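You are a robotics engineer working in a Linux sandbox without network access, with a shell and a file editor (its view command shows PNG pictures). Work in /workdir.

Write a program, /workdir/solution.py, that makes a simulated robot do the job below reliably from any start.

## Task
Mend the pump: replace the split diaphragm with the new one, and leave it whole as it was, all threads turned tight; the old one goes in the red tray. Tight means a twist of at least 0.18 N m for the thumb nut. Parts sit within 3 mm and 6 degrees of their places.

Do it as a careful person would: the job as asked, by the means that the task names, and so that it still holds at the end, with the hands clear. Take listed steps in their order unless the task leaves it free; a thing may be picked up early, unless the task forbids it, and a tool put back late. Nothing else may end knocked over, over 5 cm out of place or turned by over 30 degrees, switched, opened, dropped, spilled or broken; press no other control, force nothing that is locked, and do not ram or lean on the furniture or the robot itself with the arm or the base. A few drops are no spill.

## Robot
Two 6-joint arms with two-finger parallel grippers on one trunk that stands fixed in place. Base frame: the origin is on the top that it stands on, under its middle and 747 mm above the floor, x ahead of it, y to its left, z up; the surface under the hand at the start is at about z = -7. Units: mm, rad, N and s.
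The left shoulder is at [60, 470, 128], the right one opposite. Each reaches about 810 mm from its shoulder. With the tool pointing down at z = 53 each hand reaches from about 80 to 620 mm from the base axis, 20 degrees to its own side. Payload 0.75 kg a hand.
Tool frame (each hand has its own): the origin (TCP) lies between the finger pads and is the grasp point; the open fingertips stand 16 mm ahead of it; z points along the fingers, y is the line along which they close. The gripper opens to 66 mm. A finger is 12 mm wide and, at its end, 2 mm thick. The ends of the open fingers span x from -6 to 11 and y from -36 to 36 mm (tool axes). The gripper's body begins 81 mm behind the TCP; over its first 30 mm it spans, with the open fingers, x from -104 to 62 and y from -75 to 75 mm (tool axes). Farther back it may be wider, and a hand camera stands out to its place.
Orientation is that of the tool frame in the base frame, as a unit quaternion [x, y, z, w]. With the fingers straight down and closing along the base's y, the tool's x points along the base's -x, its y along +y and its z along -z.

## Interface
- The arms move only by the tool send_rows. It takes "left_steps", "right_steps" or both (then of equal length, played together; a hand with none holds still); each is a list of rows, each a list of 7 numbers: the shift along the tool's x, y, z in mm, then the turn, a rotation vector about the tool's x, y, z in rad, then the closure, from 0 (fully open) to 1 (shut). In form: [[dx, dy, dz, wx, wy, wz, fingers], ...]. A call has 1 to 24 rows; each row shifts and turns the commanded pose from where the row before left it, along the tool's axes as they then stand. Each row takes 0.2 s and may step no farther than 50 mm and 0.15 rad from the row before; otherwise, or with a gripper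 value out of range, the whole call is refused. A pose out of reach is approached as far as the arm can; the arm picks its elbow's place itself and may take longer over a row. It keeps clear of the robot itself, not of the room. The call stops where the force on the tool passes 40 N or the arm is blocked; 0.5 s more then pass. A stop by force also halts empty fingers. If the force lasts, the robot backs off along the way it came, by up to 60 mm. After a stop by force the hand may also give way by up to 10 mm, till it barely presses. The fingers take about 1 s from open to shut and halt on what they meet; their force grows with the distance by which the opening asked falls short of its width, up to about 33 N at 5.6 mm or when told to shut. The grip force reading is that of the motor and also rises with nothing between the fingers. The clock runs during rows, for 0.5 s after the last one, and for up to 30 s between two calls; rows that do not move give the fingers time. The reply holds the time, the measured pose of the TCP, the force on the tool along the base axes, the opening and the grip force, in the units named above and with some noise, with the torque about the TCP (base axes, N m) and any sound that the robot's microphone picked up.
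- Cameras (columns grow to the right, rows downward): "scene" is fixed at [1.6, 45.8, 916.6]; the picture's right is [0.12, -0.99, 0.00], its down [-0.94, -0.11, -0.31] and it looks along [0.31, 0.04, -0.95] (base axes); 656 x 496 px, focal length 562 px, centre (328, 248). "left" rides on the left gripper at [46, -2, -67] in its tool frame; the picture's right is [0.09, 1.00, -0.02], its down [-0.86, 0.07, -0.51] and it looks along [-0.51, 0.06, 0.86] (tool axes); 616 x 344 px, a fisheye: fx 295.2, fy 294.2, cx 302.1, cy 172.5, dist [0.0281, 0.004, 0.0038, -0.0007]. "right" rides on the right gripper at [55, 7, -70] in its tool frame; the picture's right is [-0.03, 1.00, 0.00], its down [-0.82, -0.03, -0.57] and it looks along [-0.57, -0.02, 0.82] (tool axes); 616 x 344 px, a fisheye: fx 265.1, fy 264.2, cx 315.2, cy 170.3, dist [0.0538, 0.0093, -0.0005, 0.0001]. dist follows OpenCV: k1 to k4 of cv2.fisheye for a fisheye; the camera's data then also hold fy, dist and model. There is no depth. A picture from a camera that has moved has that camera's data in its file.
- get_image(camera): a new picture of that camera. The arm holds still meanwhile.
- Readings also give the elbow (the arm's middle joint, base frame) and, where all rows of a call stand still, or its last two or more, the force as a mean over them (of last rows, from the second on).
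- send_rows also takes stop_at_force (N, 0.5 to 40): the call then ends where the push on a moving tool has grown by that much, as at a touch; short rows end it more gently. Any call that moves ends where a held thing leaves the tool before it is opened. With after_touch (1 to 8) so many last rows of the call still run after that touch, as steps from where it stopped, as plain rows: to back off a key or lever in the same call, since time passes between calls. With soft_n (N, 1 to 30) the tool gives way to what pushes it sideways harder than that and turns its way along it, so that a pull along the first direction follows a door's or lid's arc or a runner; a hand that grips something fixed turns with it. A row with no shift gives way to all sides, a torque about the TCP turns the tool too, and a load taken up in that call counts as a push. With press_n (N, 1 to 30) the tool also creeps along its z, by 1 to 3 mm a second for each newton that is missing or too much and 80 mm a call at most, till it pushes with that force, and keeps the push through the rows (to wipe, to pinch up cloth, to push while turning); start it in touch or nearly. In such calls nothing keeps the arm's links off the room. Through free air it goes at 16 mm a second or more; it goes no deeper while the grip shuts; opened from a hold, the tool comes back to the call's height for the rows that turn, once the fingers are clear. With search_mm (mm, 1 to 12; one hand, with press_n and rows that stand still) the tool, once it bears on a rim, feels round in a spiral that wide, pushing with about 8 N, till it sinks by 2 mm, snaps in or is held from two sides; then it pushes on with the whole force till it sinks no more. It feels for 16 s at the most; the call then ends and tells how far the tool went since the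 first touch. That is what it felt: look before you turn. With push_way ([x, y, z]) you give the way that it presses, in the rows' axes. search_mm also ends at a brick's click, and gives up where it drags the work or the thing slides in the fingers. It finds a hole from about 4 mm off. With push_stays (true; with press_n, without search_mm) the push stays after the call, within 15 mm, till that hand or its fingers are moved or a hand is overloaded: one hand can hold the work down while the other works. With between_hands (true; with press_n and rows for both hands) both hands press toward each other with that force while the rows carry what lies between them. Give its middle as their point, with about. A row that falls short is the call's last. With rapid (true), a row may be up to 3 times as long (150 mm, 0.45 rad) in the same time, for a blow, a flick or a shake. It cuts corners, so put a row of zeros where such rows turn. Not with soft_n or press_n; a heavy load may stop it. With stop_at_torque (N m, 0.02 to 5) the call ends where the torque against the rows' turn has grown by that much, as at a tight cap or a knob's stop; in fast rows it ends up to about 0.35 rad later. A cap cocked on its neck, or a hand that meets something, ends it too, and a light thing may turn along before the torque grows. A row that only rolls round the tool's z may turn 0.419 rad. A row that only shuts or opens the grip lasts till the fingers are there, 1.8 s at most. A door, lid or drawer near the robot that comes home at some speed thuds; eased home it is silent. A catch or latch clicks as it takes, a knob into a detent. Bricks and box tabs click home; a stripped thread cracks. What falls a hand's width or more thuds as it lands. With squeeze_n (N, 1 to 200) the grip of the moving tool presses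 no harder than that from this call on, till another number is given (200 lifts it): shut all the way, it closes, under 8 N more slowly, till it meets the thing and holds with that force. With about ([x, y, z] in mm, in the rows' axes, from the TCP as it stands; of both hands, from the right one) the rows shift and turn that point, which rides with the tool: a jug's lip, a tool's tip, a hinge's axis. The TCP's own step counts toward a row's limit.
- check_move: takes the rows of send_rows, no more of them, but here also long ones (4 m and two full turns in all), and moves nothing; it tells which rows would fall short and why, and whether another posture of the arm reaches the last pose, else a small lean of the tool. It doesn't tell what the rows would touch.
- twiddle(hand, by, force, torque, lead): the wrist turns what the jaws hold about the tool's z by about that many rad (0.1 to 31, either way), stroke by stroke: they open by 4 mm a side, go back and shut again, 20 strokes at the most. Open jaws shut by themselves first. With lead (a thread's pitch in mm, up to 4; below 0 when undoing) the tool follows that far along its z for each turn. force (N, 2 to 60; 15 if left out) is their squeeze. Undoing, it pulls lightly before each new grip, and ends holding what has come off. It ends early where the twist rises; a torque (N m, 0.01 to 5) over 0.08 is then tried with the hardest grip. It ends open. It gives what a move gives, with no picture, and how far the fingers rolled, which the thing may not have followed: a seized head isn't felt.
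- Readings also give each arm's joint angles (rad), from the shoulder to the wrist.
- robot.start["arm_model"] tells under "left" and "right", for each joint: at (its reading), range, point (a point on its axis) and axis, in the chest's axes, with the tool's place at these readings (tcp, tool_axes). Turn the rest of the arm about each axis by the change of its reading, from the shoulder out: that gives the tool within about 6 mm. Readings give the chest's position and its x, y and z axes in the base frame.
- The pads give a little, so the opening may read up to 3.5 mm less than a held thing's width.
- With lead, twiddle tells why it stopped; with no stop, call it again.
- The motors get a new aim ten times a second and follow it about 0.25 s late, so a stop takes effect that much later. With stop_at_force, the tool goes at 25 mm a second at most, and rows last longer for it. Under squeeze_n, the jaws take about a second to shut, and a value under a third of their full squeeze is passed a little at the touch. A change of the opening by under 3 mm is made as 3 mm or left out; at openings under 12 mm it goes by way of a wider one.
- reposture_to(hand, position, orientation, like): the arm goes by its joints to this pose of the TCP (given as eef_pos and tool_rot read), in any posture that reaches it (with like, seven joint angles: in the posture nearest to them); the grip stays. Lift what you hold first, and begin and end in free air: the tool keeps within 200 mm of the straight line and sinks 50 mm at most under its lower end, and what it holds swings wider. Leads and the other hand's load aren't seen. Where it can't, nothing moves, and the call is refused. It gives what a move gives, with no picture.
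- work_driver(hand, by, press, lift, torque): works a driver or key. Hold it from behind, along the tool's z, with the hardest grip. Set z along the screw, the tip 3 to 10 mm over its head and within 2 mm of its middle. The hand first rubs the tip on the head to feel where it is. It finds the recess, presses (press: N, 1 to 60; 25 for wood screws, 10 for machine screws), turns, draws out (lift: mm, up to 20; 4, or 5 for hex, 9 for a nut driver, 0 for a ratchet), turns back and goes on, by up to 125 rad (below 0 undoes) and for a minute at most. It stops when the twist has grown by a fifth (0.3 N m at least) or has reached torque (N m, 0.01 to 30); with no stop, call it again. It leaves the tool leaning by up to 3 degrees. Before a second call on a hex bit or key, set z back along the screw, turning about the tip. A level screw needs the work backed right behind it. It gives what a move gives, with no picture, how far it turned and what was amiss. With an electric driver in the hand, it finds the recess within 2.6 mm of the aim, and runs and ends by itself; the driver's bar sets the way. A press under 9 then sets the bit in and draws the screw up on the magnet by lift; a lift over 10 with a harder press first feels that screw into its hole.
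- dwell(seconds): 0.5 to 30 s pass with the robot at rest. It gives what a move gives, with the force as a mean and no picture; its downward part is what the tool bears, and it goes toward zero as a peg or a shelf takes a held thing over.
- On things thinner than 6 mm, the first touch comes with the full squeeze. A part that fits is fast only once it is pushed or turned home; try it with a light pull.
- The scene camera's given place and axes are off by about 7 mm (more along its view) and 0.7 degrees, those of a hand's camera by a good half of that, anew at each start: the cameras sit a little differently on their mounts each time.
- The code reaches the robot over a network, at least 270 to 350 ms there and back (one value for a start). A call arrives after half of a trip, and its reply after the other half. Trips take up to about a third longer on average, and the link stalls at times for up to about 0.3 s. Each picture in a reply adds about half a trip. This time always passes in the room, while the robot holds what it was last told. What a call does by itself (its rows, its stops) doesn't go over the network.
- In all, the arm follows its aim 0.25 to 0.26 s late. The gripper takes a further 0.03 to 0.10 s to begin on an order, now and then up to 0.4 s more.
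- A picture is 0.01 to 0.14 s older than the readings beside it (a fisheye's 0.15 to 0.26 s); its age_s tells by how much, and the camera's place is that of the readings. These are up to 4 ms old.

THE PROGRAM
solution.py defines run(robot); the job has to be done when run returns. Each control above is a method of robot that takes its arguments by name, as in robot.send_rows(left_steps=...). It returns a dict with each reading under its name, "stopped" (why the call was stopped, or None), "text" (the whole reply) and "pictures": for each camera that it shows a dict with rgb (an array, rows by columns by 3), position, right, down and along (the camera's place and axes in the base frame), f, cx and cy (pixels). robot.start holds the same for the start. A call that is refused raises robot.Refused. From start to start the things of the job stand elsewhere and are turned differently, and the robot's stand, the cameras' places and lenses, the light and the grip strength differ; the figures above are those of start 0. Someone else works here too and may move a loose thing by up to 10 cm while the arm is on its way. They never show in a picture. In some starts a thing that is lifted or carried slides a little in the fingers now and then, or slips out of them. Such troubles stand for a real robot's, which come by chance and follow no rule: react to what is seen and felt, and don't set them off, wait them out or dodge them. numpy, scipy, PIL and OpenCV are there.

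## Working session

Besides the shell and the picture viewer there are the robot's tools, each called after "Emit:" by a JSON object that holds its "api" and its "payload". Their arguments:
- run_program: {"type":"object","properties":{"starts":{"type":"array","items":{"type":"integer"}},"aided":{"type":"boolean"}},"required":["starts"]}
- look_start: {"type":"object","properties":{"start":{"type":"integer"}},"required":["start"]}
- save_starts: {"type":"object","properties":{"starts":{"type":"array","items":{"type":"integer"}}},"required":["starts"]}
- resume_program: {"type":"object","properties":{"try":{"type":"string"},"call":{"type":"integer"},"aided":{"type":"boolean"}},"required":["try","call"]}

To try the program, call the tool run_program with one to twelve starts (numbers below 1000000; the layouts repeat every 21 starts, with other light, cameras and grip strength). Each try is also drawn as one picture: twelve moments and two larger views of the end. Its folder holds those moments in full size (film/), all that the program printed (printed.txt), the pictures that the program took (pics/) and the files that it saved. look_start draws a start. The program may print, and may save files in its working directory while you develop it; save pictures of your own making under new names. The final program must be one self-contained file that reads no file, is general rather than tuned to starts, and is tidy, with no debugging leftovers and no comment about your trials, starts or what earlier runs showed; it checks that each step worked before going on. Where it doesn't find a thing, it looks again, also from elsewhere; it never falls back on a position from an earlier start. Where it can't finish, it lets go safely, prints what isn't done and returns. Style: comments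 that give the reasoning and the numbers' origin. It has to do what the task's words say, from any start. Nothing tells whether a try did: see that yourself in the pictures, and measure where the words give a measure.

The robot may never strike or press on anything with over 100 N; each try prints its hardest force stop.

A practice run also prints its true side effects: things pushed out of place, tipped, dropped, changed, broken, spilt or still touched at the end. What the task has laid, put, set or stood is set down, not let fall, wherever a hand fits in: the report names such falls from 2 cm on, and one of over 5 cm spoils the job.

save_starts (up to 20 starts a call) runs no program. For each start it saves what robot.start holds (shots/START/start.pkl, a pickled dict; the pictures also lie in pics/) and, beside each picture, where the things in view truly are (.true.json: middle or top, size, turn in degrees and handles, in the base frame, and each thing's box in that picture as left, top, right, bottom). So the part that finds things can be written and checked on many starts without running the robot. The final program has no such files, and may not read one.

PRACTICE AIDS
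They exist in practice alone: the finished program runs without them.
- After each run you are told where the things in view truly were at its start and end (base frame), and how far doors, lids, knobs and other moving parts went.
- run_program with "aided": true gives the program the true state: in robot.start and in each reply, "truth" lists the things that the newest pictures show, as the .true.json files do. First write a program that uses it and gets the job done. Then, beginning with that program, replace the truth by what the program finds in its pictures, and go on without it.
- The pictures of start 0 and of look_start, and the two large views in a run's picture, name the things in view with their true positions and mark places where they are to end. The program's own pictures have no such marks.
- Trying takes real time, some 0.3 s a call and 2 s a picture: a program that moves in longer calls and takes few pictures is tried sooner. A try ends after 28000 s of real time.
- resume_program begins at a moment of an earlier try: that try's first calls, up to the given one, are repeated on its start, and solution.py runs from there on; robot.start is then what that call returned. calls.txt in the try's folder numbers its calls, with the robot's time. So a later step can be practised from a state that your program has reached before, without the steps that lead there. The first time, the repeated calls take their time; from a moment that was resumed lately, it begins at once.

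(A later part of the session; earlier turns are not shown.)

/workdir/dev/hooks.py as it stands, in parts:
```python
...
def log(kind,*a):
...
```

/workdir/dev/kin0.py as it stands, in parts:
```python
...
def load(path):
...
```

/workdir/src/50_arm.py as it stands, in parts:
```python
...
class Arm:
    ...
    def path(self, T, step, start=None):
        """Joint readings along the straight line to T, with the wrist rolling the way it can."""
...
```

```bash
cd /workdir && cat src/50_arm.py; cat dev/hooks.py dev/e1.py dev/e2.py dev/build.py
```

```text
# ---------------------------------------------------------------- the arms

JOINTS = [0, 1, 3, 4, 5, 6]        # the third of the seven readings is a fixed joint
# Half of the band within which friction holds each joint while its aim moves (rad).
STICK = np.array([0.0025, 0.001, 0.007, 0.0025, 0.004, 0.0025])
SHOULDER = np.eye(6)[1]
STIFFNESS = np.array([43, 265, 227, 78, 37, 10.4])      # N m per rad
WIDEST = 66.0


def pointing(yaw, lean=0.0):
    """Tool axes for fingers down and the camera looking along yaw; lean swings the tips that way."""
    return rot([0, 0, yaw]) @ rot([0, -lean, 0]) @ np.diag([-1.0, 1.0, -1.0])


def leaning(way, lean, roll):
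    """Tool axes with the tips swung toward the heading `way`, then rolled about themselves."""
    return pointing(way, lean) @ rot([0, 0, -roll])


def gap_between(a, b):
    return (np.linalg.norm(a[:, None, :3] - b[:, :3], axis=2) - a[:, 3:] - b[:, 3]).min()


class Arm:
    """One arm. Poses are true ones: the readings corrected by the world's calibration."""

    def __init__(self, robot, world, side):
        self.robot, self.world, self.side = robot, world, side
        start, model = robot.start, robot.start["arm_model"][side]
        chest = np.array(start["chest position"])
        self.zero, self.limits = np.array(model["at"])[JOINTS], np.array(model["range"])[JOINTS]
        self.pivots, self.axes = np.array(model["point"])[JOINTS] + chest, unit(np.array(model["axis"])[JOINTS])
        self.home = frame(Rotation.from_matrix(np.transpose(model["tool_axes"])).as_matrix(),
                          np.array(model["tcp"]) + chest)
        self.take(start)
        self.stated_mount = inv(self.read) @ Picture(start["pictures"][side]).read
        self.closure = 0.0
        self.forget_aim()
        world.arms[side] = self
        # The readings err by an offset in each joint, larger in the wrist, and a shift of the foot.
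        world.reset(side + " joints", [0.012, 0.012, 0.012, 0.04, 0.04, 0.045, 5, 5, 4])
        world.reset(side + " mount", [4, 4, 5, 0.005, 0.005, 0.005])
        self.shake()

    def shake(self):
        """What the calibration leaves unexplained is new after every move."""
        self.world.reset(self.side + " play", [0.25, 0.25, 0.3, 0.002, 0.002, 0.002])

    def take(self, reply):
        side = self.side
        self.read = frame(Rotation.from_quat(reply[side + "_tool_rot"]).as_matrix(), reply[side + "_eef_pos"])
        coarse = np.array(reply[side + "_joint angles"])[JOINTS]
        # The position is read more finely than the joints, so it sharpens their angles.
        T, J = self.chain(coarse)
        self.q = coarse + J[:3].T @ np.linalg.solve(J[:3] @ J[:3].T + 3e3 * np.eye(3), self.read[:3, 3] - T[:3, 3])
        self.width = reply[side + "_grip_width"]
        self.force = np.array(reply[side + "_contact_force"])
        self._pose = None, None

    def chain(self, q):
        """The tool's pose and Jacobian at joint angles q."""
        T, axes, pivots = np.eye(4), [], []
        for axis, pivot, angle in zip(self.axes, self.pivots, q - self.zero):
            axes.append(T[:3, :3] @ axis)
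            pivots.append(T[:3, :3] @ pivot + T[:3, 3])
            R = rot(axis * angle)
            T = T @ frame(R, pivot - R @ pivot)
        T = T @ self.home
        return T, np.vstack([np.cross(axes, T[:3, 3] - pivots).T, np.transpose(axes)])

    @property
    def pose(self):
        errors = np.r_[self.world[self.side + " joints"], self.world[self.side + " play"]]
        if self._pose[0] != errors.tobytes():
            true = at(*errors[6:9]) @ self.chain(self.q + errors[:6])[0]
            self._pose = errors.tobytes(), true @ inv(self.chain(self.q)[0]) @ self.read @ from_six(errors[9:])
        return self._pose[1].copy()

    @property
    def mount(self):
        return self.stated_mount @ from_six(self.world[self.side + " mount"])

    def balls(self, q, width=None):
        """The hand and forearm at joint readings q, as balls in the base frame."""
        errors = self.world[self.side + " joints"]
        T, J = self.chain(q + errors[:6])
        T = at(*errors[6:]) @ T
        finger = FINGER_BALLS + [0, (self.width if width is None else width) / 2, 0, 0]
        hand = np.vstack([finger, finger * [1, -1, 1, 1], [*carry(self.stated_mount, [0, 0, -10]), 15], BODY_BALLS])
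        hand[:, :3] = carry(T, hand[:, :3])
        return np.vstack([hand] + [[*(hand[-1, :3] + back * J[3:, 3]), 34] for back in range(45, 300, 45)])

    def joints_for(self, T, near=None):
        """The joint readings at which the tool truly is at T, or None if it is out of reach."""
        errors = self.world[self.side + " joints"]
        T = at(*-errors[6:]) @ T
        if near is None:                                  # start from the first posture, swung round
            swing = [np.arctan2(*(p[:2, 3] - self.pivots[0, :2])[::-1]) for p in (T, self.home)]
            near = self.zero + [wrap(swing[0] - swing[1]) * self.axes[0, 2], 0, 0, 0, 0, 0]
            near[5] += wrap(heading(T) - heading(self.chain(near)[0])) * np.sign(self.axes[5, 2])
        q = near + errors[:6]
        for _ in range(30):
            now, J = self.chain(q)
            step = np.linalg.lstsq(J, np.r_[T[:3, 3] - now[:3, 3], rotvec(T[:3, :3] @ now[:3, :3].T)], None)[0]
            q = q + step / max(1.0, np.abs(step).max() / 0.4)
            if np.abs(step).max() < 1e-4:
                q = wrap(q - errors[:6])
                # A nearly straight elbow makes the arm stiff and hard to aim: keep 0.25 rad off.
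                margin = np.array([0.05, 0.05, 0.25, 0.05, 0.05, 0.03])
                fits = np.all((q > self.limits[:, 0] + margin) & (q < self.limits[:, 1] - margin))
                return q if fits and abs(q[3]) < 1.3 and q[4] > 0.3 else None
        return None

    def call(self, control, **arguments):
        reply = getattr(self.robot, control)(**arguments)
        for arm in self.world.arms.values():
            arm.take(reply)
        self.shake()
        log("call", self, control, arguments, reply)  #DEV
        return reply

    def look(self):
        picture = Picture(self.robot.get_image(camera=self.side)["pictures"][self.side])
        picture.name = self.side
        self.read, self._pose = picture.read @ inv(self.stated_mount), (None, None)
        log("picture", picture)  #DEV
        return picture

    def slack(self, q):
        """Half of the band within which friction holds each joint; the shoulder's grows with reach."""
        reach = np.linalg.norm(self.chain(q)[0][:2, 3] - self.pivots[0, :2])
        return STICK + 4e-5 * reach * SHOULDER

    def lead(self, q, edge):
        """How far the aims must be ahead of q; edge is where in its band each joint is (-1 to 1)."""
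        return self.bias + (edge - SHOULDER) * self.slack(q)

    def forget_aim(self):
        """The robot has set the commanded pose to the measured one."""
        self.aim, self.bias, self.pressing = self.q.copy(), 0.01 * SHOULDER, False
        self.edge = SHOULDER - self.bias / self.slack(self.q)

    def send(self, aims, **options):
        """Plays joint aims, one row for each, or more where a row can't be that long."""
        rows, last = [], self.chain(self.aim)[0]
        for aim in aims:
            T = self.chain(aim)[0]
            step = to_six(inv(last) @ T)
            n = int(max(np.linalg.norm(step[:3]) / 49, np.linalg.norm(step[3:]) / 0.148)) + 1
            rows += [np.r_[rot(step[3:] * i / n).T @ step[:3], step[3:]] / n for i in range(n)]
            last = T
        return self.send_rows(rows, aims[-1], **options)

    def send_rows(self, rows, aim, **options):
        for i in range(0, len(rows), 24):
            steps = {self.side + "_steps": [np.r_[row, self.closure].round(6).tolist() for row in rows[i:i + 24]]}
            for arm in self.world.arms.values():
                if arm.pressing and arm is not self:      # rows of zeros keep its push alive
                    steps[arm.side + "_steps"] = [[0.0] * 6 + [arm.closure]] * len(rows[i:i + 24])
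            reply = self.call("send_rows", **steps, **options)
            if reply["stopped"]:
                break
        self.aim = np.array(aim)
        for arm in self.world.arms.values():
            if "now the measured one" in reply["text"] or not arm.pressing and (
                    arm is not self or np.abs(arm.aim - arm.q).max() > 0.25):
                arm.forget_aim()
        return reply

    def press(self, force):
        """Bears down with the fingertips. The aims are set off joint by joint, by torque over
        stiffness; an aim that merely lay lower would push a leaning hand sideways as hard."""
        T, J = self.chain(self.q)
        lever = J[2] + np.cross(J[3:].T, TIP * T[:3, 2])[:, 2]
        give = -force * lever / 1000 / STIFFNESS
        self.edge = np.clip(give / 0.005, -1, 1)
        aim = self.q + give + self.lead(self.q, self.edge)
        self.pressing = True
        reply = self.send(np.linspace(self.aim, aim, 5)[[1, 2, 3, 4, 4]])
        self.pressing &= force > 0
        return reply

    def play(self, path, learn=True, **options):
        """Takes the joints along a path, leading each by its friction, and learns from the miss."""
        aims, first, last, edge = [], self.q, self.q, self.edge
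        for q in path:
            edge = np.where(abs(q - last) > 0.0004, np.sign(q - last), edge)
            aims.append(q + self.lead(q, edge))
            last = q
        # Left at the edge of its band a joint creeps on, so the aims ease off at the end.
        self.edge = np.clip(edge, -0.5, 0.5)
        reply = self.send(aims + [aims[-1], last + self.lead(last, self.edge)], **options)
        if learn and not reply["stopped"]:
            stuck = (abs(edge) == 1) & (abs(self.q - first) < 0.3 * abs(last - first))
            self.bias = self.bias + np.clip(0.6 * (last - self.q), -0.02, 0.02) + 0.001 * stuck * edge
        log("move", self, last)  #DEV
        return reply

    def path(self, T, step, start=None):
        """Joint readings along the straight line to T, with the wrist rolling the way it can."""
        q, first = (self.q, self.pose) if start is None else start
        goal = self.joints_for(T)
        if goal is None:
            raise Failed("a pose is out of reach")
        errors = self.world[self.side + " joints"]
        n = int(max(np.linalg.norm(T[:3, 3] - first[:3, 3]) / step, np.abs(goal - q)[3:].max() / 0.13)) + 1
        path = []
        for t in np.arange(1, n) / n:
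            between = q + t * (goal - q)
            R = self.chain(between + errors[:6])[0][:3, :3]
            exact = self.joints_for(frame(R, first[:3, 3] + t * (T[:3, 3] - first[:3, 3])), between)
            path.append(between if exact is None or abs(exact[5] - between[5]) > 1.5 else exact)
        return path + [goal]

    def move(self, *poses, step=25.0, **options):
        """A move through the poses; the end is right to within a millimetre or two."""
        path, start = [], None
        for T in poses:
            path += self.path(T, step, start)
            start = path[-1], T
        return self.play(path, **options)

    def settle(self, T, side=0.7, height=0.8, point=(0, 0, TIP), tries=8):
        """Nudges the joints until a point of the tool is where it would be with the tool at T."""
        for _ in range(tries):
            now = self.pose
            gap = carry(T, point) - carry(now, point)
            log("gap", gap)  #DEV
            if (np.hypot(*gap[:2]) < side and abs(gap[2]) < height
                    and np.linalg.norm(rotvec(T[:3, :3] @ now[:3, :3].T)) < 0.02):
                return True
            goal = self.joints_for(T, self.q)
            if goal is None:
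                raise Failed("a pose is out of reach")
            # The big joints can't make tiny steps, so the wrist makes up for what they would do.
            step, J = goal - self.q, self.chain(self.q)[1]
            J = J[:3] + np.cross(J[3:].T, now[:3, :3] @ point).T
            step[abs(step) < [0.004, 0, 0.005, 0, 0, 0.008]] = 0
            step[[1, 3, 4]] += np.linalg.solve(J[:, [1, 3, 4]], gap - J @ step)
            if abs(step[1] * J[2, 1]) < 0.7 * height:
                step[1] = 0
                step[3:5] += np.linalg.solve(J[:2, 3:5], (gap - J @ step)[:2])
            step[3:5] *= abs(step[3:5]) > min(0.002, 0.9 * abs(step[3:5]).max())
            self.play([self.q + step])
        return False

    def roll(self, angle, speed=0.4, **options):
        """Turns the last joint alone; positive is anticlockwise seen from above."""
        n = int(abs(angle) / speed) + 1
        aim = self.aim + np.eye(6)[5] * angle * np.sign(self.axes[5, 2])
        return self.send_rows([[0, 0, 0, 0, 0, -angle / n]] * n, aim, **options)

    def open(self, width=WIDEST, **options):
        self.closure = float(np.clip(1 - width / WIDEST, 0, 1))
        return self.send_rows(np.zeros((2, 6)), self.aim, **options)


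# ======== development harness
import pickle, os, sys, time
np.set_printoptions(precision=1, suppress=True, linewidth=220)
class Logger:
    def __init__(s,robot,n=0):
        s._r=robot; s.Refused=robot.Refused; s.start=robot.start; s._f=open('log.pkl','wb'); s.n=n; s._put('start',{},robot.start); s.truth=robot.start.get('truth')
        global LOG,OUT; LOG=s; OUT=open('out.txt','w',buffering=1); os.makedirs('ov',exist_ok=True); s.pic=None
    def _put(s,n,kw,r):
        r=dict(r,n=s.n); r['pictures']={c:dict(p,rgb=cv2.imencode('.png',p['rgb'])[1]) for c,p in r.get('pictures',{}).items()}
        pickle.dump((n,kw,r),s._f); s._f.flush()
    def note(s,**kw): pickle.dump(('note',kw,{'pictures':{},'n':s.n}),s._f); s._f.flush()
    def __getattr__(s,n):
        if n.startswith('_'): raise AttributeError(n)
        def f(**kw):
            flush_pic()
            r=getattr(s._r,n)(**kw); s.n+=1; s._put(n,kw,r); s.truth=r.get('truth') or s.truth; return r
        return f
def say(*a): print(LOG.n,*a,file=OUT)
def extra(r):
    return [l for l in r['text'].split('\n') if not l.startswith(('clock','left_','right_','chest','left joints allow','right joints allow'))]
def world_state(w):
    return dict(x=w.x.copy(),doubt=w.doubt.copy(),where=dict(w.where),things={k:(next((n for n,v in globals().items() if v is t.shape),t.shape.solids),t.scaled,t.parent,t.anchor) for k,t in w.things.items()},
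      arms={k:{a:b for a,b in vars(v).items() if a not in('robot','world')} for k,v in w.arms.items()})
def world_from(d,robot=None):
    w=World(); w.x,w.doubt,w.where=d['x'].copy(),d['doubt'].copy(),dict(d['where'])
    for k,(sh,sc,pa,an) in d['things'].items():
        t=w.things[k]=Thing(globals()[sh] if isinstance(sh,str) else Shape(sh),sc); t.parent,t.anchor=pa,an
    for k,v in d['arms'].items():
        a=w.arms[k]=Arm.__new__(Arm); vars(a).update(v); a.robot,a.world=robot,w
    return w
def overlay(p,k=2):
    im=cv2.resize((255*(p.rgb[...,::-1]/255)**0.75).astype(np.uint8),None,fx=k,fy=k,interpolation=cv2.INTER_CUBIC)
    for ed in p.fits:
        for a,s,kn in zip(ed['uv'],ed['sup'],ed['known']): cv2.circle(im,tuple(np.round((a+.5)*k-.5).astype(int)),1,((0,255,0) if kn else (255,255,0)) if s>0.3 else (0,0,255) if kn else (255,0,255),-1)
    return im
def flush_pic():
    p=LOG.pic
    if p is not None:
        cv2.imwrite(f'ov/{p.n:04d}.jpg',overlay(p),[1,92]); LOG.pic=None; LOG.note(after=world_state(WORLD))
def truth_err(name):
    key={'pump':'air pump','cover':'pump cover','nut':'thumb nut','new':'new diaphragm','old':'split diaphragm','tray':'red tray','board':'spares board','keeper':'arm keeper','lever':'magnet arm'}.get(name.split()[0],name.split()[0])
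    c=[t for t in (LOG.truth or []) if t['name']==key and 'centre' in t]
    if not c: return ''
    T=WORLD.pose(name); so=WORLD.things[name].shape.solids; s=WORLD.size
    m=carry(T,s*np.array([-6 if name=='pump' else ((so[:,1]-so[:,3]).min()+(so[:,1]+so[:,3]).max())/2,0,(so[:,6].max()+(0 if name=='pump' else so[:,5].min()))/2]))
    t=min(c,key=lambda t:np.linalg.norm(m-t['centre'])); return f"| err {m-t['centre']} tilt {t['tilt']} yaw {t['yaw']}"
TRUTHNAME={'cap':'cap','lever':'arm'}
def log(kind,*a):
    if kind=='picture': a[0].fits=[]; a[0].n=LOG.n; LOG.pic=a[0]; LOG.note(before=world_state(WORLD))
    elif kind=='see':
        p,name,share=a; t=''
        if name in WORLD.things:
            T=WORLD.pose(name); rel=inv(WORLD.pose(WORLD.things[name].parent))@T
            t=f"at {T[:3,3]} yaw {np.degrees(heading(T)):.1f} tilt {np.degrees(np.arccos(min(1,T[2,2]))):.1f} in {WORLD.things[name].parent} {rel[:3,3]} s {WORLD.size:.3f} {truth_err(name)}"
        say(f"   see {name} {share:.2f} |u| {np.linalg.norm(p.fits[-1]['u']) if p.fits else 0:.1f}",t)
    elif kind=='call':
        arm,c,kw,r=a; say(f"{r['clock']}s {arm.side[0]} {c}",{k:(len(v) if k.endswith('steps') else v) for k,v in kw.items()},arm.pose[:3,3],'F',arm.force,'M',r[arm.side+'_wrist_torque'],'w',arm.width,r[arm.side+'_gripper_force'],r['stopped'] or '',extra(r) or '')
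        for o in WORLD.arms.values():
            if o is not arm and o.pressing: say('        other',o.pose[:3,3],'F',o.force)
    elif kind=='move':
        arm,q=a; say('      miss',(arm.chain(arm.q)[0]-arm.chain(q)[0])[:3,3],'dq',1000*(arm.q-q),'lead',1000*(arm.aim-arm.q),'bias',1000*arm.bias,arm.edge)
    else: say('#',kind,*a)
def view(arm,target,yaw,dist,lean=0,roll=0):
    R=pointing(yaw,lean)@rot([roll,0,0]); M=arm.mount
    d=R@unit(np.array([-0.3,0,0.95]))
    return frame(R,target-d*dist-R@M[:3,3])
def ck(name):
    flush_pic(); pickle.dump((LOG.n,world_state(WORLD)),open(f'ck_{name}.pkl','wb')); print('ck',name,LOG.n)
def tr(*only):
    for t in LOG.truth:
        if 'tilt' in t and (any(o in t['name'] for o in only) if only else t['name'] not in ('red tray','spares board','air pump leaflet')): say('   T',t['name'],t['centre'],t['size'],'yaw',t['yaw'],'tilt',t['tilt'],t['foot_top_z'])
def resume(robot,path):
    global WORLD
    n,d=pickle.load(open('/workdir/runs/'+path,'rb')); robot=Logger(robot,n); w=WORLD=world_from(d,robot)
    for a in w.arms.values(): a.pressing=getattr(a,'pressing',False)
    return w,w.arms['left'],w.arms['right']
def look(arm,*names):
    p=arm.look()
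    for n in names: arm.world.see(p,n)
    return p
def begin(robot):
    global WORLD
    robot=Logger(robot); w=WORLD=World(); L=Arm(robot,w,'left'); R=Arm(robot,w,'right')
    T={t['name']:t for t in robot.start['truth']}; c=T['pump cover']; yaw=np.radians(c['yaw'])
    w.reset('size',[0.02],c['size'][0]/160)
    w.add('pump',CHASSIS,'table',at(*c['centre'][:2],0,yaw),shift=1,turn=.01)
    w.add('cover',COVER,'pump',at(z=DECK))
    for n,x in (('nut a',-68),('nut b',68)): w.add(n,NUT,'pump',at(x,0,62),lift=1,shift=.1)
    R.move(frame(pointing(0),[280,-420,260]))
    L.move(frame(pointing(-.5),[200,240,120]))
    for g in (66,30): L.open(g); w.see_fingers(L.look())
    L.open()
    mid=carry(w.pose('pump'),[0,0,50])
    for dy,dist,lean,roll in ((1.5,200,0,0),(1.3,150,.35,0),(0.6,160,-.2,.3),(0,180,.3,0),(-.7,160,0,-.3),(-1.5,150,.3,0),(0,170,0,0)):
        L.move(view(L,mid,yaw+dy,dist,lean,roll)); look(L,'cover','nut a','nut b')
    ck('cal'); return w,L,R
def put_down(w,L,n,goal,width):
    G=lambda dz:at(z=dz)@goal@inv(inv(L.pose)@w.pose(n))
    L.move(G(max(20,w.pose(n)[2,3]-goal[2,3])),G(12)); look(L,n); L.move(G(1),step=4); L.move(G(-1),learn=False); look(L,n); tr()
    L.open(width); w.hand_to(n,'table',shift=1,lift=1,turn=.02); L.move(at(z=110)@L.pose); look(L,n); tr()
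def run(robot):
    w,L,R=resume(robot,'010_start17/ck_open.pkl'); s=w.size
    w.add('old',OLD,'pump',at(-9,0,22)); w.add('lever',LEVER,'pump',at(-9,0,34)); w.add('keeper',KEEPER,'pump',at(-45,0,42))
    w.loosen('pump',shift=1,turn=.01); look(L,'pump','lever','keeper')
    L.open(30); L.move(frame(pointing(1),[200,300,150]))
    R.move(frame(pointing(.5),[200,-240,120]))
    for g in (66,30): R.open(g); w.see_fingers(R.look())
    R.open(); mid=carry(w.pose('pump'),[10,0,40]); az=np.arctan2(*(mid[:2]-R.pivots[0,:2])[::-1])
    for dy,dist,lean,roll in ((0,200,.3,0),(-1.2,170,.1,-.2),(-2.4,160,-.3,0),(1.2,170,.1,.2),(2.4,160,-.4,0)):
        try: R.move(view(R,mid,az+dy,dist,lean,roll)); look(R,'pump','keeper','lever','cover')
        except Failed as e: say(e)
    R.open(0)
    H=lambda back,up:at(z=up)@frame(leaning(az+np.radians(60),.55,np.radians(150)),carry(w.pose('pump'),np.array([6,0,42])*s))@at(-3,0,-TIP-back)
    R.move(at(40,-60,0)@H(40,40))
    n='keeper'; G=lambda dz:frame(pointing(heading(w.pose('pump'))+np.radians(165),-.3),carry(w.pose(n),[0,0,6+dz]))@at(-2,0,-TIP+3)
    L.move(G(70)); look(L,'pump',n); L.move(G(18)); L.settle(G(18)); look(L,'pump',n); L.move(G(0),step=5); L.settle(G(0)); look(L,'pump',n); L.open(0)
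    R.move(H(20,15),step=10); w.loosen('pump',shift=1,turn=.01); look(L,'pump',n); look(R,'pump','lever'); R.move(H(0,6),step=5); R.settle(H(0,6)); look(R,'pump','lever'); look(L); R.move(H(0,1),step=3); ck('keeper')
    R.press(10); R.press(20); look(L); tr('keeper','air pump','arm');  R.press(28)
    A=L.chain(L.aim)[0]
    for dz in range(10,27,2):
        q=L.aim.copy()
        for _ in range(3):
            T,J=L.chain(q); D=at(z=dz)@A; q=q+np.linalg.solve(J,np.r_[D[:3,3]-T[:3,3],rotvec(D[:3,:3]@T[:3,:3].T)])
        z=L.pose[2,3]; L.send([q,q,q]); look(L); tr('keeper','air pump')
        if L.pose[2,3]>G(8)[2,3]: break
    R.press(0); ck('pulled')
import sys,glob,re
src=''.join(open(f).read() for f in sorted(glob.glob('/workdir/src/*.py')))
if len(sys.argv)>1:
    src+='\n'+open('/workdir/dev/hooks.py').read()+''.join(open(f).read() if f.endswith('.py') else f+'\n' for f in sys.argv[1:])
else:
    src=''.join(l for l in src.splitlines(True) if '#DEV' not in l).rstrip()+'\n'
compile(src,'solution.py','exec')
open('/workdir/solution.py','w').write(src)
```

```bash
cd /workdir && ls runs runs/013* && cat dev/lib2.py dev/mont.py dev/an9.py && tail -80 runs/013*/out.txt | cut -c1-260
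```

```text
runs:
002_start0
003_start0
004_start0
004_start17
004_start21
005_start17
006_start17
007_start5
007_start7
008_start17
009_start17
010_start17
011_start17
012_start17
013_start17

runs/013_start17:
calls.txt
ck_keeper.pkl
ck_pulled.pkl
film
film.png
log.pkl
out.txt
ov
pics
printed.txt
solution.py
from lib import *
import glob
for f in sorted(glob.glob('/workdir/src/*.py'))+['/workdir/dev/hooks.py']: exec(open(f).read())
_log=log
def log(*a): pass
def views(run,lo=0,hi=1e9,which='after'):
    L=load(glob.glob(f'/workdir/runs/{run}*/log.pkl')[0]); out={}; p=None
    for n,kw,r in L:
        if n=='get_image':
            p=Picture(r['pictures'][kw['camera']]); p.name=kw['camera']; p.truth=r.get('truth'); p.n=r['n']; p.fits=[]
            if lo<=p.n<=hi: out[p.n]=p
        elif n=='note' and p is not None:
            for k in ('before','after'):
                if k in kw: setattr(p,k,kw[k])
    for p in out.values():
        p.w=world_from(getattr(p,which,p.before)); p.T=p.w.camera(p); p.hidden=p.w.finger_mask(p)
    return out
def grid2(im,k,x0,y1,g=0.8):
    im=(255*(np.nan_to_num(np.array(im))/255)**g).astype(np.uint8)
    for x in range(int(np.ceil(x0/10))*10,int(x0+im.shape[1]/k),10): im[::6,int((x-x0)*k)]=(0,160,0); cv2.putText(im,str(x),(int((x-x0)*k)+2,im.shape[0]-3),0,.4,(255,0,0))
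    for y in range(int(y1//10)*10,int(y1-im.shape[0]/k),-10): im[int((y1-y)*k),::6]=(0,160,0); cv2.putText(im,str(y),(2,int((y1-y)*k)-2),0,.4,(255,0,0))
    return im
import sys, cv2, numpy as np
def mont(files, out, cols=3, scale=1.0, labels=None):
    ims=[]
    for i,f in enumerate(files):
        im=cv2.imread(f) if isinstance(f,str) else f.copy()
        if scale!=1: im=cv2.resize(im,None,fx=scale,fy=scale,interpolation=cv2.INTER_AREA if scale<1 else cv2.INTER_CUBIC)
        lab=labels[i] if labels else (f if isinstance(f,str) else str(i))
        cv2.putText(im,str(lab)[-40:],(3,14),0,0.45,(0,255,255),1)
        ims.append(im)
    h=max(i.shape[0] for i in ims); w=max(i.shape[1] for i in ims)
    rows=(len(ims)+cols-1)//cols
    M=np.zeros((rows*h,cols*w,3),np.uint8)
    for k,i in enumerate(ims):
        M[k//cols*h:k//cols*h+i.shape[0],k%cols*w:k%cols*w+i.shape[1]]=i
    cv2.imwrite(out,M)
if __name__=='__main__':
    mont(sys.argv[4:],sys.argv[1],int(sys.argv[2]),float(sys.argv[3]))
from lib2 import *
import pickle
w=world_from(pickle.load(open('/workdir/runs/011_start17/ck_keeper.pkl','rb'))[1]); L,R=w.arms['left'],w.arms['right']
P=w.pose('pump'); s=w.size
def plan(part,up,spots,width,ign):
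    G=[]
    for yaw in np.radians(np.arange(0,360,15)):
        for lean in (0,-.3,.3):
            T=frame(pointing(heading(P)+yaw,lean),carry(w.pose(part),[0,0,up]))@at(z=-TIP+3); q=L.joints_for(T)
            if q is None: continue
            b=L.balls(q,width); r=w.room(b,[part]+ign)
            if r>1.0: G.append((yaw,lean,np.vstack([b,b+[0,0,20,0]]),r))
    for spot in spots:
        p=carry(P,np.array(spot)*s); az=np.arctan2(*(p[:2]-R.pivots[0,:2])[::-1]); H=[]
        for way in np.radians(np.arange(-60,61,20)):
            for lean in (.35,.55,.75,.95):
                for roll in np.radians(np.arange(0,360,30)):
                    T=frame(leaning(az+way,lean,roll),p)@at(-3,0,-TIP); q=R.joints_for(T)
                    if q is None: continue
                    b=R.balls(q,0); r=min(w.room(np.delete(b,[0,1,2,3,10,11,12,13],0),ign),(b[20:,2]-b[20:,3]).min()-w.table)
                    if r>3: H.append((way,lean,roll,b,r))
        for ll in (0,.3):
          for hl in (.35,.55,.75,.95):
            c=[(gap_between(g[2],h[3]),np.degrees(g[0]),g[1],np.degrees(h[0]),h[1],np.degrees(h[2]),h[4]) for g in G for h in H if abs(g[1])==ll and h[1]==hl]
            if c: print(part,spot,np.array(max(c)))
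plan('keeper',6,[(-20,0,42),(8,0,42)],22,[])
plan('old',6,[(-45,0,50),(49,0,49),(22,0,12),(-9,23,12)],36,['lever','keeper'])
278       miss [-0.1  0.6  0.6] dq [-0.4 -2.4  0.6 -1.   2.7  0.5] lead [  1.   11.   -1.9  10.6  -2.5 -10. ] bias [ 2.1 18.2 -5.2  9.   0.5 -8.6] [-0.5  0.5  0.5  0.5 -0.5 -0.5]
278 # gap [ 0.1 -0.6 -0.6]
279    see pump 0.59 |u| 0.8 at [217.1  62.2  -4.3] yaw -73.3 tilt 0.0 in table [217.1  62.2   0. ] s 1.039 | err [ 0.3  0.2 -2.4] tilt 0 yaw -73.0
279    see keeper 0.82 |u| 0.5 at [203.7 107.   39.4] yaw -73.3 tilt 0.0 in pump [-46.8   0.   43.7] s 1.039 | err [ 0.7  0.  -2.6] tilt 0 yaw -73.0
280 512.0s l send_rows {'left_steps': 2} [203.4 113.4  57.8] F [-1.3  1.4  2.2] M [0.09, 0.0, -0.04] w 15.6 33.0  
281 515.2s r send_rows {'right_steps': 12} [233.5  40.   93.1] F [-4.1 -7.5 -2. ] M [0.2, -0.07, -0.12] w 0.0 25.9  
281       miss [1.3 0.2 9.5] dq [ -0.8 -21.7   6.4  -1.7  -8.1   6.1] lead [ 2.  20.3 -9.9  2.9  6.1 -4.9] bias [ 0.5 23.  -3.9  1.   4.9 -3.7] [ 0.5  0.5 -0.5  0.5 -0.5  0.5]
282    see pump 0.80 |u| 0.6 at [217.1  62.5  -4.3] yaw -73.3 tilt 0.0 in table [217.1  62.5   0. ] s 1.039 | err [ 0.4  0.4 -2.4] tilt 0 yaw -73.0
282    see keeper 1.00 |u| 0.7 at [203.7 107.2  39.4] yaw -73.3 tilt 0.0 in pump [-46.8   0.   43.7] s 1.039 | err [ 0.7  0.2 -2.6] tilt 0 yaw -73.0
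283    see pump 0.34 |u| 0.6 at [217.2  62.4  -4.3] yaw -73.3 tilt 0.0 in table [217.2  62.4   0. ] s 1.039 | err [ 0.4  0.4 -2.4] tilt 0 yaw -73.0
283    see lever 1.00 |u| 1.0 at [214.4  71.2  31.1] yaw -73.3 tilt 0.0 in pump [-9.4  0.  35.3] s 1.039 | err [ 1.1 -0.5 -1.8] tilt 0 yaw -73.0
284 519.3s r send_rows {'right_steps': 10} [224.5  45.9  58.1] F [-2.3 -5.1 -0.9] M [0.01, 0.08, 0.01] w 0.0 25.4  
284       miss [-0.6 -1.7  0.4] dq [ 0.7 -5.   6.  -4.7  0.8 -0.4] lead [ 1.  16.6 -6.3  7.   2.1 -4.5] bias [ 0.  26.  -7.4  3.8  4.4 -3.4] [ 0.5  0.5  0.5  0.5 -0.5 -0.5]
284 # gap [ 0.6  1.7 -0.3]
285 520.8s r send_rows {'right_steps': 3} [225.7  48.2  60.7] F [-3.3 -6.9 -0.7] M [0.22, -0.1, -0.11] w 0.0 25.7  
285       miss [0.8 1.  3.1] dq [-0.  -4.  -3.3 -1.8 -0.4 -0. ] lead [ 1.3 18.6 -7.7  6.9  2.8 -4.7] bias [ 0.  29.4 -5.5  5.9  4.6 -3.4] [ 0.5  0.5 -0.5  0.5 -0.5 -0.5]
285 # gap [-0.7 -0.8 -3. ]
286 522.3s r send_rows {'right_steps': 3} [224.5  47.7  59.7] F [-1.3 -3.5  0.9] M [-0.03, -0.09, 0.02] w 0.0 26.5  
286       miss [-0.6  0.2  1.9] dq [-0.1 -3.2  0.3  3.9  2.2  0. ] lead [ 1.4 21.2 -9.3  3.3  4.4 -4.7] bias [ 0.1 31.3 -5.6  3.6  3.3 -3.4] [ 0.5  0.5 -0.5  0.5  0.5 -0.5]
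286 # gap [ 0.6 -0.1 -2. ]
287 523.8s r send_rows {'right_steps': 3} [226.1  48.   58.8] F [-3.7 -6.4  0.8] M [-0.03, 0.04, 0.02] w 0.0 25.4  
287       miss [1.1 0.5 1.1] dq [ 0.3 -0.3 -4.8 -6.5  0.9  4. ] lead [ 1.  20.2 -4.4  8.8  0.4 -8.7] bias [-0.1 31.5 -2.8  7.5  2.7 -5.8] [ 0.5  0.5 -0.5 -0.5 -0.5 -0.5]
287 # gap [-1.1 -0.5 -1. ]
288 525.3s r send_rows {'right_steps': 3} [225.2  48.5  58.8] F [ 5.8  9.5 -1.4] M [-0.15, 0.14, 0.1] w 0.0 26.3  
288       miss [0.2 0.9 1. ] dq [ 0.2  0.8 -4.5  0.3  1.7 -4. ] lead [ 0.9 -3.7  5.2  8.5 -1.  -3.1] bias [-0.2 31.  -0.1  7.3  1.7 -3.4] [ 0.5 -0.5  0.5  0.5 -0.5 -0.5]
288 # gap [-0.2 -1.  -1. ]
289 526.8s r send_rows {'right_steps': 3} [224.5  46.2  55.9] F [-1.8 -4.2  0.4] M [0.15, 0.0, -0.09] w 0.0 25.5  
289       miss [-0.5 -1.4 -1.9] dq [-0.1  0.7  4.6 -0.9  0.7 -1. ] lead [ 1.2 18.9 -1.2  7.   3.  -3.7] bias [-0.1 30.6 -2.8  7.9  1.3 -2.8] [ 0.5  0.5  0.5 -0.5  0.5 -0.5]
289 # gap [0.6 1.5 1.9]
290 528.2s r send_rows {'right_steps': 3} [224.6  47.5  58.2] F [ 0.1  0.9 -3.9] M [0.16, -0.05, -0.11] w 0.0 26.1  
290       miss [-0.4 -0.1  0.4] dq [-0.2 -0.7  0.4  2.6  1.6  0. ] lead [ 1.3 -3.   0.2  6.5 -2.3 -4.1] bias [-0.  31.1 -3.1  6.3  0.3 -2.8] [ 0.5 -0.5  0.5  0.5 -0.5 -0.5]
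290 # gap [ 0.5  0.1 -0.5]
291    see pump 0.61 |u| 0.9 at [217.1  62.3  -4.5] yaw -73.3 tilt 0.0 in table [217.1  62.3   0. ] s 1.039 | err [ 0.3  0.3 -2.6] tilt 0 yaw -73.0
291    see lever 0.95 |u| 0.9 at [214.4  71.3  30.9] yaw -73.3 tilt 0.0 in pump [-9.4  0.  35.3] s 1.039 | err [ 1.  -0.4 -1.9] tilt 0 yaw -73.0
293 530.9s r send_rows {'right_steps': 4} [224.4  47.9  54.6] F [-3.3 -6.1  3.5] M [-0.03, 0.01, 0.09] w 0.0 25.8  
293       miss [-0.6  0.3  2. ] dq [-0.4 -1.2 -3.5  3.2  6.4  4.8] lead [ 1.6 20.8  3.9  4.4 -8.1 -8.9] bias [ 0.2 31.8 -1.   4.4 -3.5 -6.7] [ 0.5  0.5  0.5  0.5 -0.5 -0.5]
294 532.8s r send_rows {'right_steps': 5} [224.2  47.9  54.2] F [ 0.2  0.7 13.7] M [0.26, -0.13, -0.11] w 0.0 25.3  
295 534.7s r send_rows {'right_steps': 5} [224.   47.6  54.1] F [ 8.7 14.5 27.4] M [-0.03, 0.21, 0.1] w 0.0 25.8  
296    T air pump [215.0, 68.0, 35.0] [179.0, 60.0, 74.0] yaw -73.0 tilt 0 [-2.0, 72.0]
296    T magnet arm [213.0, 73.0, 40.0] [90.0, 17.0, 15.0] yaw -74.0 tilt 1 [32.0, 48.0]
296    T arm keeper [203.0, 107.0, 49.0] [17.0, 17.0, 15.0] yaw -73.0 tilt 0 [42.0, 57.0]
296    T air pump leaflet [548.0, 44.0, 130.0] [420.0, 193.0, 265.0] yaw -96.0 tilt 0 [-2.0, 263.0]
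297 537.6s r send_rows {'right_steps': 5} [221.3  47.2  55.8] F [ 0.6 -0.8  0. ] M [-0.09, 0.18, 0.09] w 0.0 0.0 stopped in row 5 (right hand): the force on the tool passed its limit at 40 N (the readings are from after the stop); the commanded pose is now the
298 539.0s l send_rows {'left_steps': 3} [202.2 116.6  57.8] F [-0.5  1.  -7.8] M [-0.23, -0.11, 0.04] w 15.6 32.8  ['stops so far: 1, the hardest at 40 N']
299    T air pump [213.0, 72.0, 35.0] [179.0, 60.0, 74.0] yaw -73.0 tilt 0 [-2.0, 72.0]
299    T arm keeper [201.0, 111.0, 49.0] [17.0, 17.0, 15.0] yaw -74.0 tilt 0 [42.0, 57.0]
299    T air pump leaflet [548.0, 44.0, 130.0] [420.0, 193.0, 265.0] yaw -96.0 tilt 0 [-2.0, 263.0]
300 541.0s l send_rows {'left_steps': 3} [202. 117.  58.] F [-0.3  1.1 -9.9] M [-0.21, -0.16, 0.05] w 15.6 32.8  ['stops so far: 1, the hardest at 40 N']
301    T air pump [213.0, 72.0, 35.0] [179.0, 60.0, 74.0] yaw -73.0 tilt 0 [-2.0, 73.0]
301    T arm keeper [201.0, 111.0, 50.0] [17.0, 17.0, 15.0] yaw -74.0 tilt 1 [42.0, 57.0]
301    T air pump leaflet [548.0, 44.0, 130.0] [420.0, 193.0, 265.0] yaw -96.0 tilt 0 [-2.0, 263.0]
302 543.0s l send_rows {'left_steps': 3} [202.  116.8  59.2] F [ 0.4 -0.5 -8.9] M [-0.13, -0.15, 0.02] w 15.6 33.0  ['stops so far: 1, the hardest at 40 N']
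303    T air pump [213.0, 72.0, 36.0] [179.0, 60.0, 74.0] yaw -73.0 tilt 1 [-3.0, 74.0]
303    T arm keeper [201.0, 111.0, 51.0] [17.0, 17.0, 15.0] yaw -74.0 tilt 1 [43.0, 58.0]
303    T air pump leaflet [548.0, 44.0, 130.0] [420.0, 193.0, 265.0] yaw -96.0 tilt 0 [-2.0, 263.0]
304 545.1s l send_rows {'left_steps': 3} [201.7 117.4  59.8] F [  0.1  -2.2 -10.4] M [-0.1, -0.06, 0.04] w 15.6 33.0  ['stops so far: 1, the hardest at 40 N']
305    T air pump [212.0, 73.0, 36.0] [179.0, 60.0, 74.0] yaw -73.0 tilt 1 [-3.0, 75.0]
305    T arm keeper [201.0, 112.0, 51.0] [17.0, 17.0, 15.0] yaw -74.0 tilt 1 [43.0, 59.0]
305    T air pump leaflet [548.0, 44.0, 130.0] [420.0, 193.0, 265.0] yaw -96.0 tilt 0 [-2.0, 263.0]
306 547.1s l send_rows {'left_steps': 3} [201.6 117.5  60.3] F [  0.7  -3.  -14. ] M [-0.12, -0.14, 0.05] w 15.6 33.1  ['stops so far: 1, the hardest at 40 N']
307    T air pump [212.0, 73.0, 37.0] [179.0, 60.0, 74.0] yaw -73.0 tilt 1 [-3.0, 76.0]
307    T arm keeper [201.0, 112.0, 52.0] [17.0, 17.0, 15.0] yaw -74.0 tilt 1 [44.0, 59.0]
307    T air pump leaflet [548.0, 44.0, 130.0] [420.0, 193.0, 265.0] yaw -96.0 tilt 0 [-2.0, 263.0]
308 549.2s l send_rows {'left_steps': 3} [201.1 117.7  60.6] F [  0.5  -3.2 -14.3] M [-0.15, -0.15, 0.0] w 15.6 33.0  ['stops so far: 1, the hardest at 40 N']
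309    T air pump [212.0, 74.0, 37.0] [179.0, 60.0, 74.0] yaw -73.0 tilt 1 [-3.0, 76.0]
309    T arm keeper [200.0, 112.0, 52.0] [17.0, 17.0, 15.0] yaw -74.0 tilt 1 [44.0, 60.0]
309    T air pump leaflet [548.0, 44.0, 130.0] [420.0, 193.0, 265.0] yaw -96.0 tilt 0 [-2.0, 263.0]
310 551.3s l send_rows {'left_steps': 3} [201.4 118.2  61.5] F [  1.2  -2.3 -14.4] M [-0.06, -0.09, 0.05] w 15.6 32.8  ['stops so far: 1, the hardest at 40 N']
311    T air pump [212.0, 74.0, 37.0] [179.0, 60.0, 74.0] yaw -73.0 tilt 2 [-3.0, 77.0]
311    T arm keeper [200.0, 113.0, 53.0] [17.0, 17.0, 15.0] yaw -75.0 tilt 2 [45.0, 61.0]
311    T air pump leaflet [548.0, 44.0, 130.0] [420.0, 193.0, 265.0] yaw -96.0 tilt 0 [-2.0, 263.0]
312 553.2s l send_rows {'left_steps': 3} [201.1 118.5  62.5] F [  2.7  -4.7 -15.6] M [-0.09, -0.13, 0.06] w 15.6 32.7  ['stops so far: 1, the hardest at 40 N']
313    T air pump [212.0, 74.0, 38.0] [179.0, 60.0, 74.0] yaw -74.0 tilt 2 [-3.0, 79.0]
313    T arm keeper [200.0, 113.0, 54.0] [17.0, 17.0, 15.0] yaw -75.0 tilt 2 [46.0, 62.0]
313    T air pump leaflet [548.0, 44.0, 130.0] [420.0, 193.0, 265.0] yaw -96.0 tilt 0 [-2.0, 263.0]
314 555.2s l send_rows {'left_steps': 3} [200.9 118.6  64.6] F [  0.8  -4.9 -16.7] M [-0.06, -0.08, 0.05] w 15.6 33.3  ['stops so far: 1, the hardest at 40 N']
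315    T air pump [211.0, 75.0, 39.0] [179.0, 60.0, 74.0] yaw -74.0 tilt 3 [-3.0, 82.0]
315    T arm keeper [200.0, 113.0, 56.0] [17.0, 17.0, 15.0] yaw -75.0 tilt 3 [48.0, 64.0]
315    T air pump leaflet [548.0, 44.0, 130.0] [420.0, 193.0, 265.0] yaw -96.0 tilt 0 [-2.0, 263.0]
316 557.5s r send_rows {'right_steps': 5} [220.8  49.3  58.8] F [0.4 2.9 2.7] M [-0.03, 0.25, 0.11] w 0.0 0.0  ['stops so far: 1, the hardest at 40 N']
```

View /workdir/start0/pics/000_scene.png

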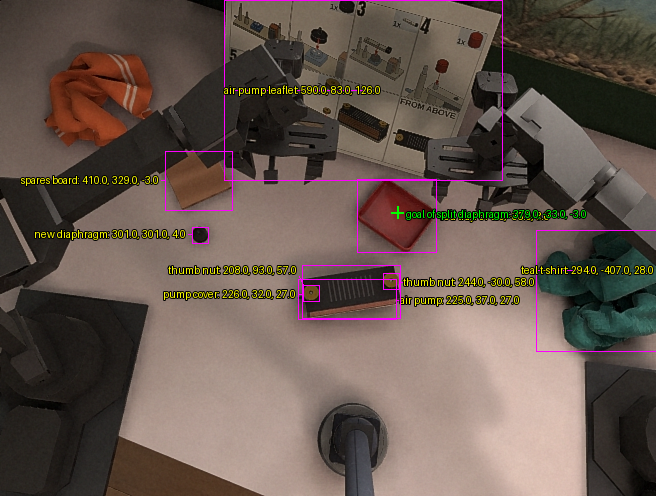

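```bash
cd /workdir && ls runs/013_start17/ov runs/013_start17/film && python3 dev/mont.py view/a.png 2 0.6 runs/013_start17/ov/0279.jpg runs/013_start17/ov/0291.jpg runs/013_start17/ov/0296.jpg runs/013_start17/ov/0315.jpg; cat runs/013_start17/printed.txt | tail; python3 - <<'E'
import sys; sys.path.insert(0,'dev')
from lib import *
L=load('runs/013_start17/log.pkl')
for n,kw,r in L:
    if r.get('n') in (295,297) and n!='note': print(r['text'])
E
```

```text
runs/013_start17/film:
00_433s.png
01_433s.png
02_458s.png
03_458s.png
04_483s.png
05_483s.png
06_510s.png
07_510s.png
08_538s.png
09_538s.png
10_558s.png
11_558s.png

runs/013_start17/ov:
0247.jpg
0253.jpg
0255.jpg
0258.jpg
0260.jpg
0262.jpg
0265.jpg
0267.jpg
0273.jpg
0277.jpg
0279.jpg
0282.jpg
0283.jpg
0291.jpg
0292.jpg
0296.jpg
0299.jpg
0301.jpg
0303.jpg
0305.jpg
0307.jpg
0309.jpg
0311.jpg
0313.jpg
0315.jpg
ck keeper 293
ck pulled 316
clock: 534.7
left_eef_pos: [203.9, 115.4, 56.5]
left_tool_rot: [0.705, -0.696, 0.099, 0.091]
left_contact_force: [-2.3, -0.4, 0.8]
left_wrist_torque: [0.08, 0.0, -0.03]
left_grip_width: 15.6
left_gripper_force: 32.9
left_joint angles: [1.133, 0.094, 0.0, 2.087, 0.155, 0.716, 2.611]
left_elbow: [97.0, 391.1, 421.0]
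right_eef_pos: [219.0, 53.5, 52.8]
right_tool_rot: [0.617, 0.739, 0.049, -0.266]
right_contact_force: [8.7, 14.5, 27.4]
right_wrist_torque: [-0.03, 0.21, 0.1]
right_grip_width: 0.0
right_gripper_force: 25.8
right_joint angles: [1.101, 0.611, 0.0, 1.358, 0.595, 1.021, 2.213]
right_elbow: [159.9, -272.9, 340.1]
right joints allow a turn about the tool's z of: [0.698, -5.236]
chest position: [0.0, -0.1, 128.0]
chest axes: [[1.0, 0.0, 0.0002], [0.0, 1.0, 0.0], [-0.0002, 0.0, 1.0]]
clock: 537.6
left_eef_pos: [204.1, 115.2, 57.1]
left_tool_rot: [0.705, -0.696, 0.1, 0.091]
left_contact_force: [-0.4, -0.8, -0.6]
left_wrist_torque: [-0.07, 0.01, 0.03]
left_grip_width: 15.6
left_gripper_force: 32.5
left_joint angles: [1.131, 0.093, 0.0, 2.087, 0.155, 0.714, 2.609]
left_elbow: [97.0, 391.1, 421.0]
right_eef_pos: [216.3, 53.0, 54.4]
right_tool_rot: [0.618, 0.736, 0.047, -0.273]
right_contact_force: [0.6, -0.8, 0.0]
right_wrist_torque: [-0.09, 0.18, 0.09]
right_grip_width: 0.0
right_gripper_force: 0.0
right_joint angles: [1.1, 0.604, 0.0, 1.37, 0.614, 1.019, 2.206]
right_elbow: [160.1, -274.0, 341.0]
right joints allow a turn about the tool's z of: [0.698, -5.236]
chest position: [0.0, -0.1, 128.0]
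chest axes: [[1.0, 0.0, 0.0], [0.0, 1.0, 0.0], [0.0, 0.0, 1.0]]
stops so far: 1, the hardest at 40 N
stopped in row 5 (right hand): the force on the tool passed its limit at 40 N (the readings are from after the stop); the commanded pose is now the measured one
```

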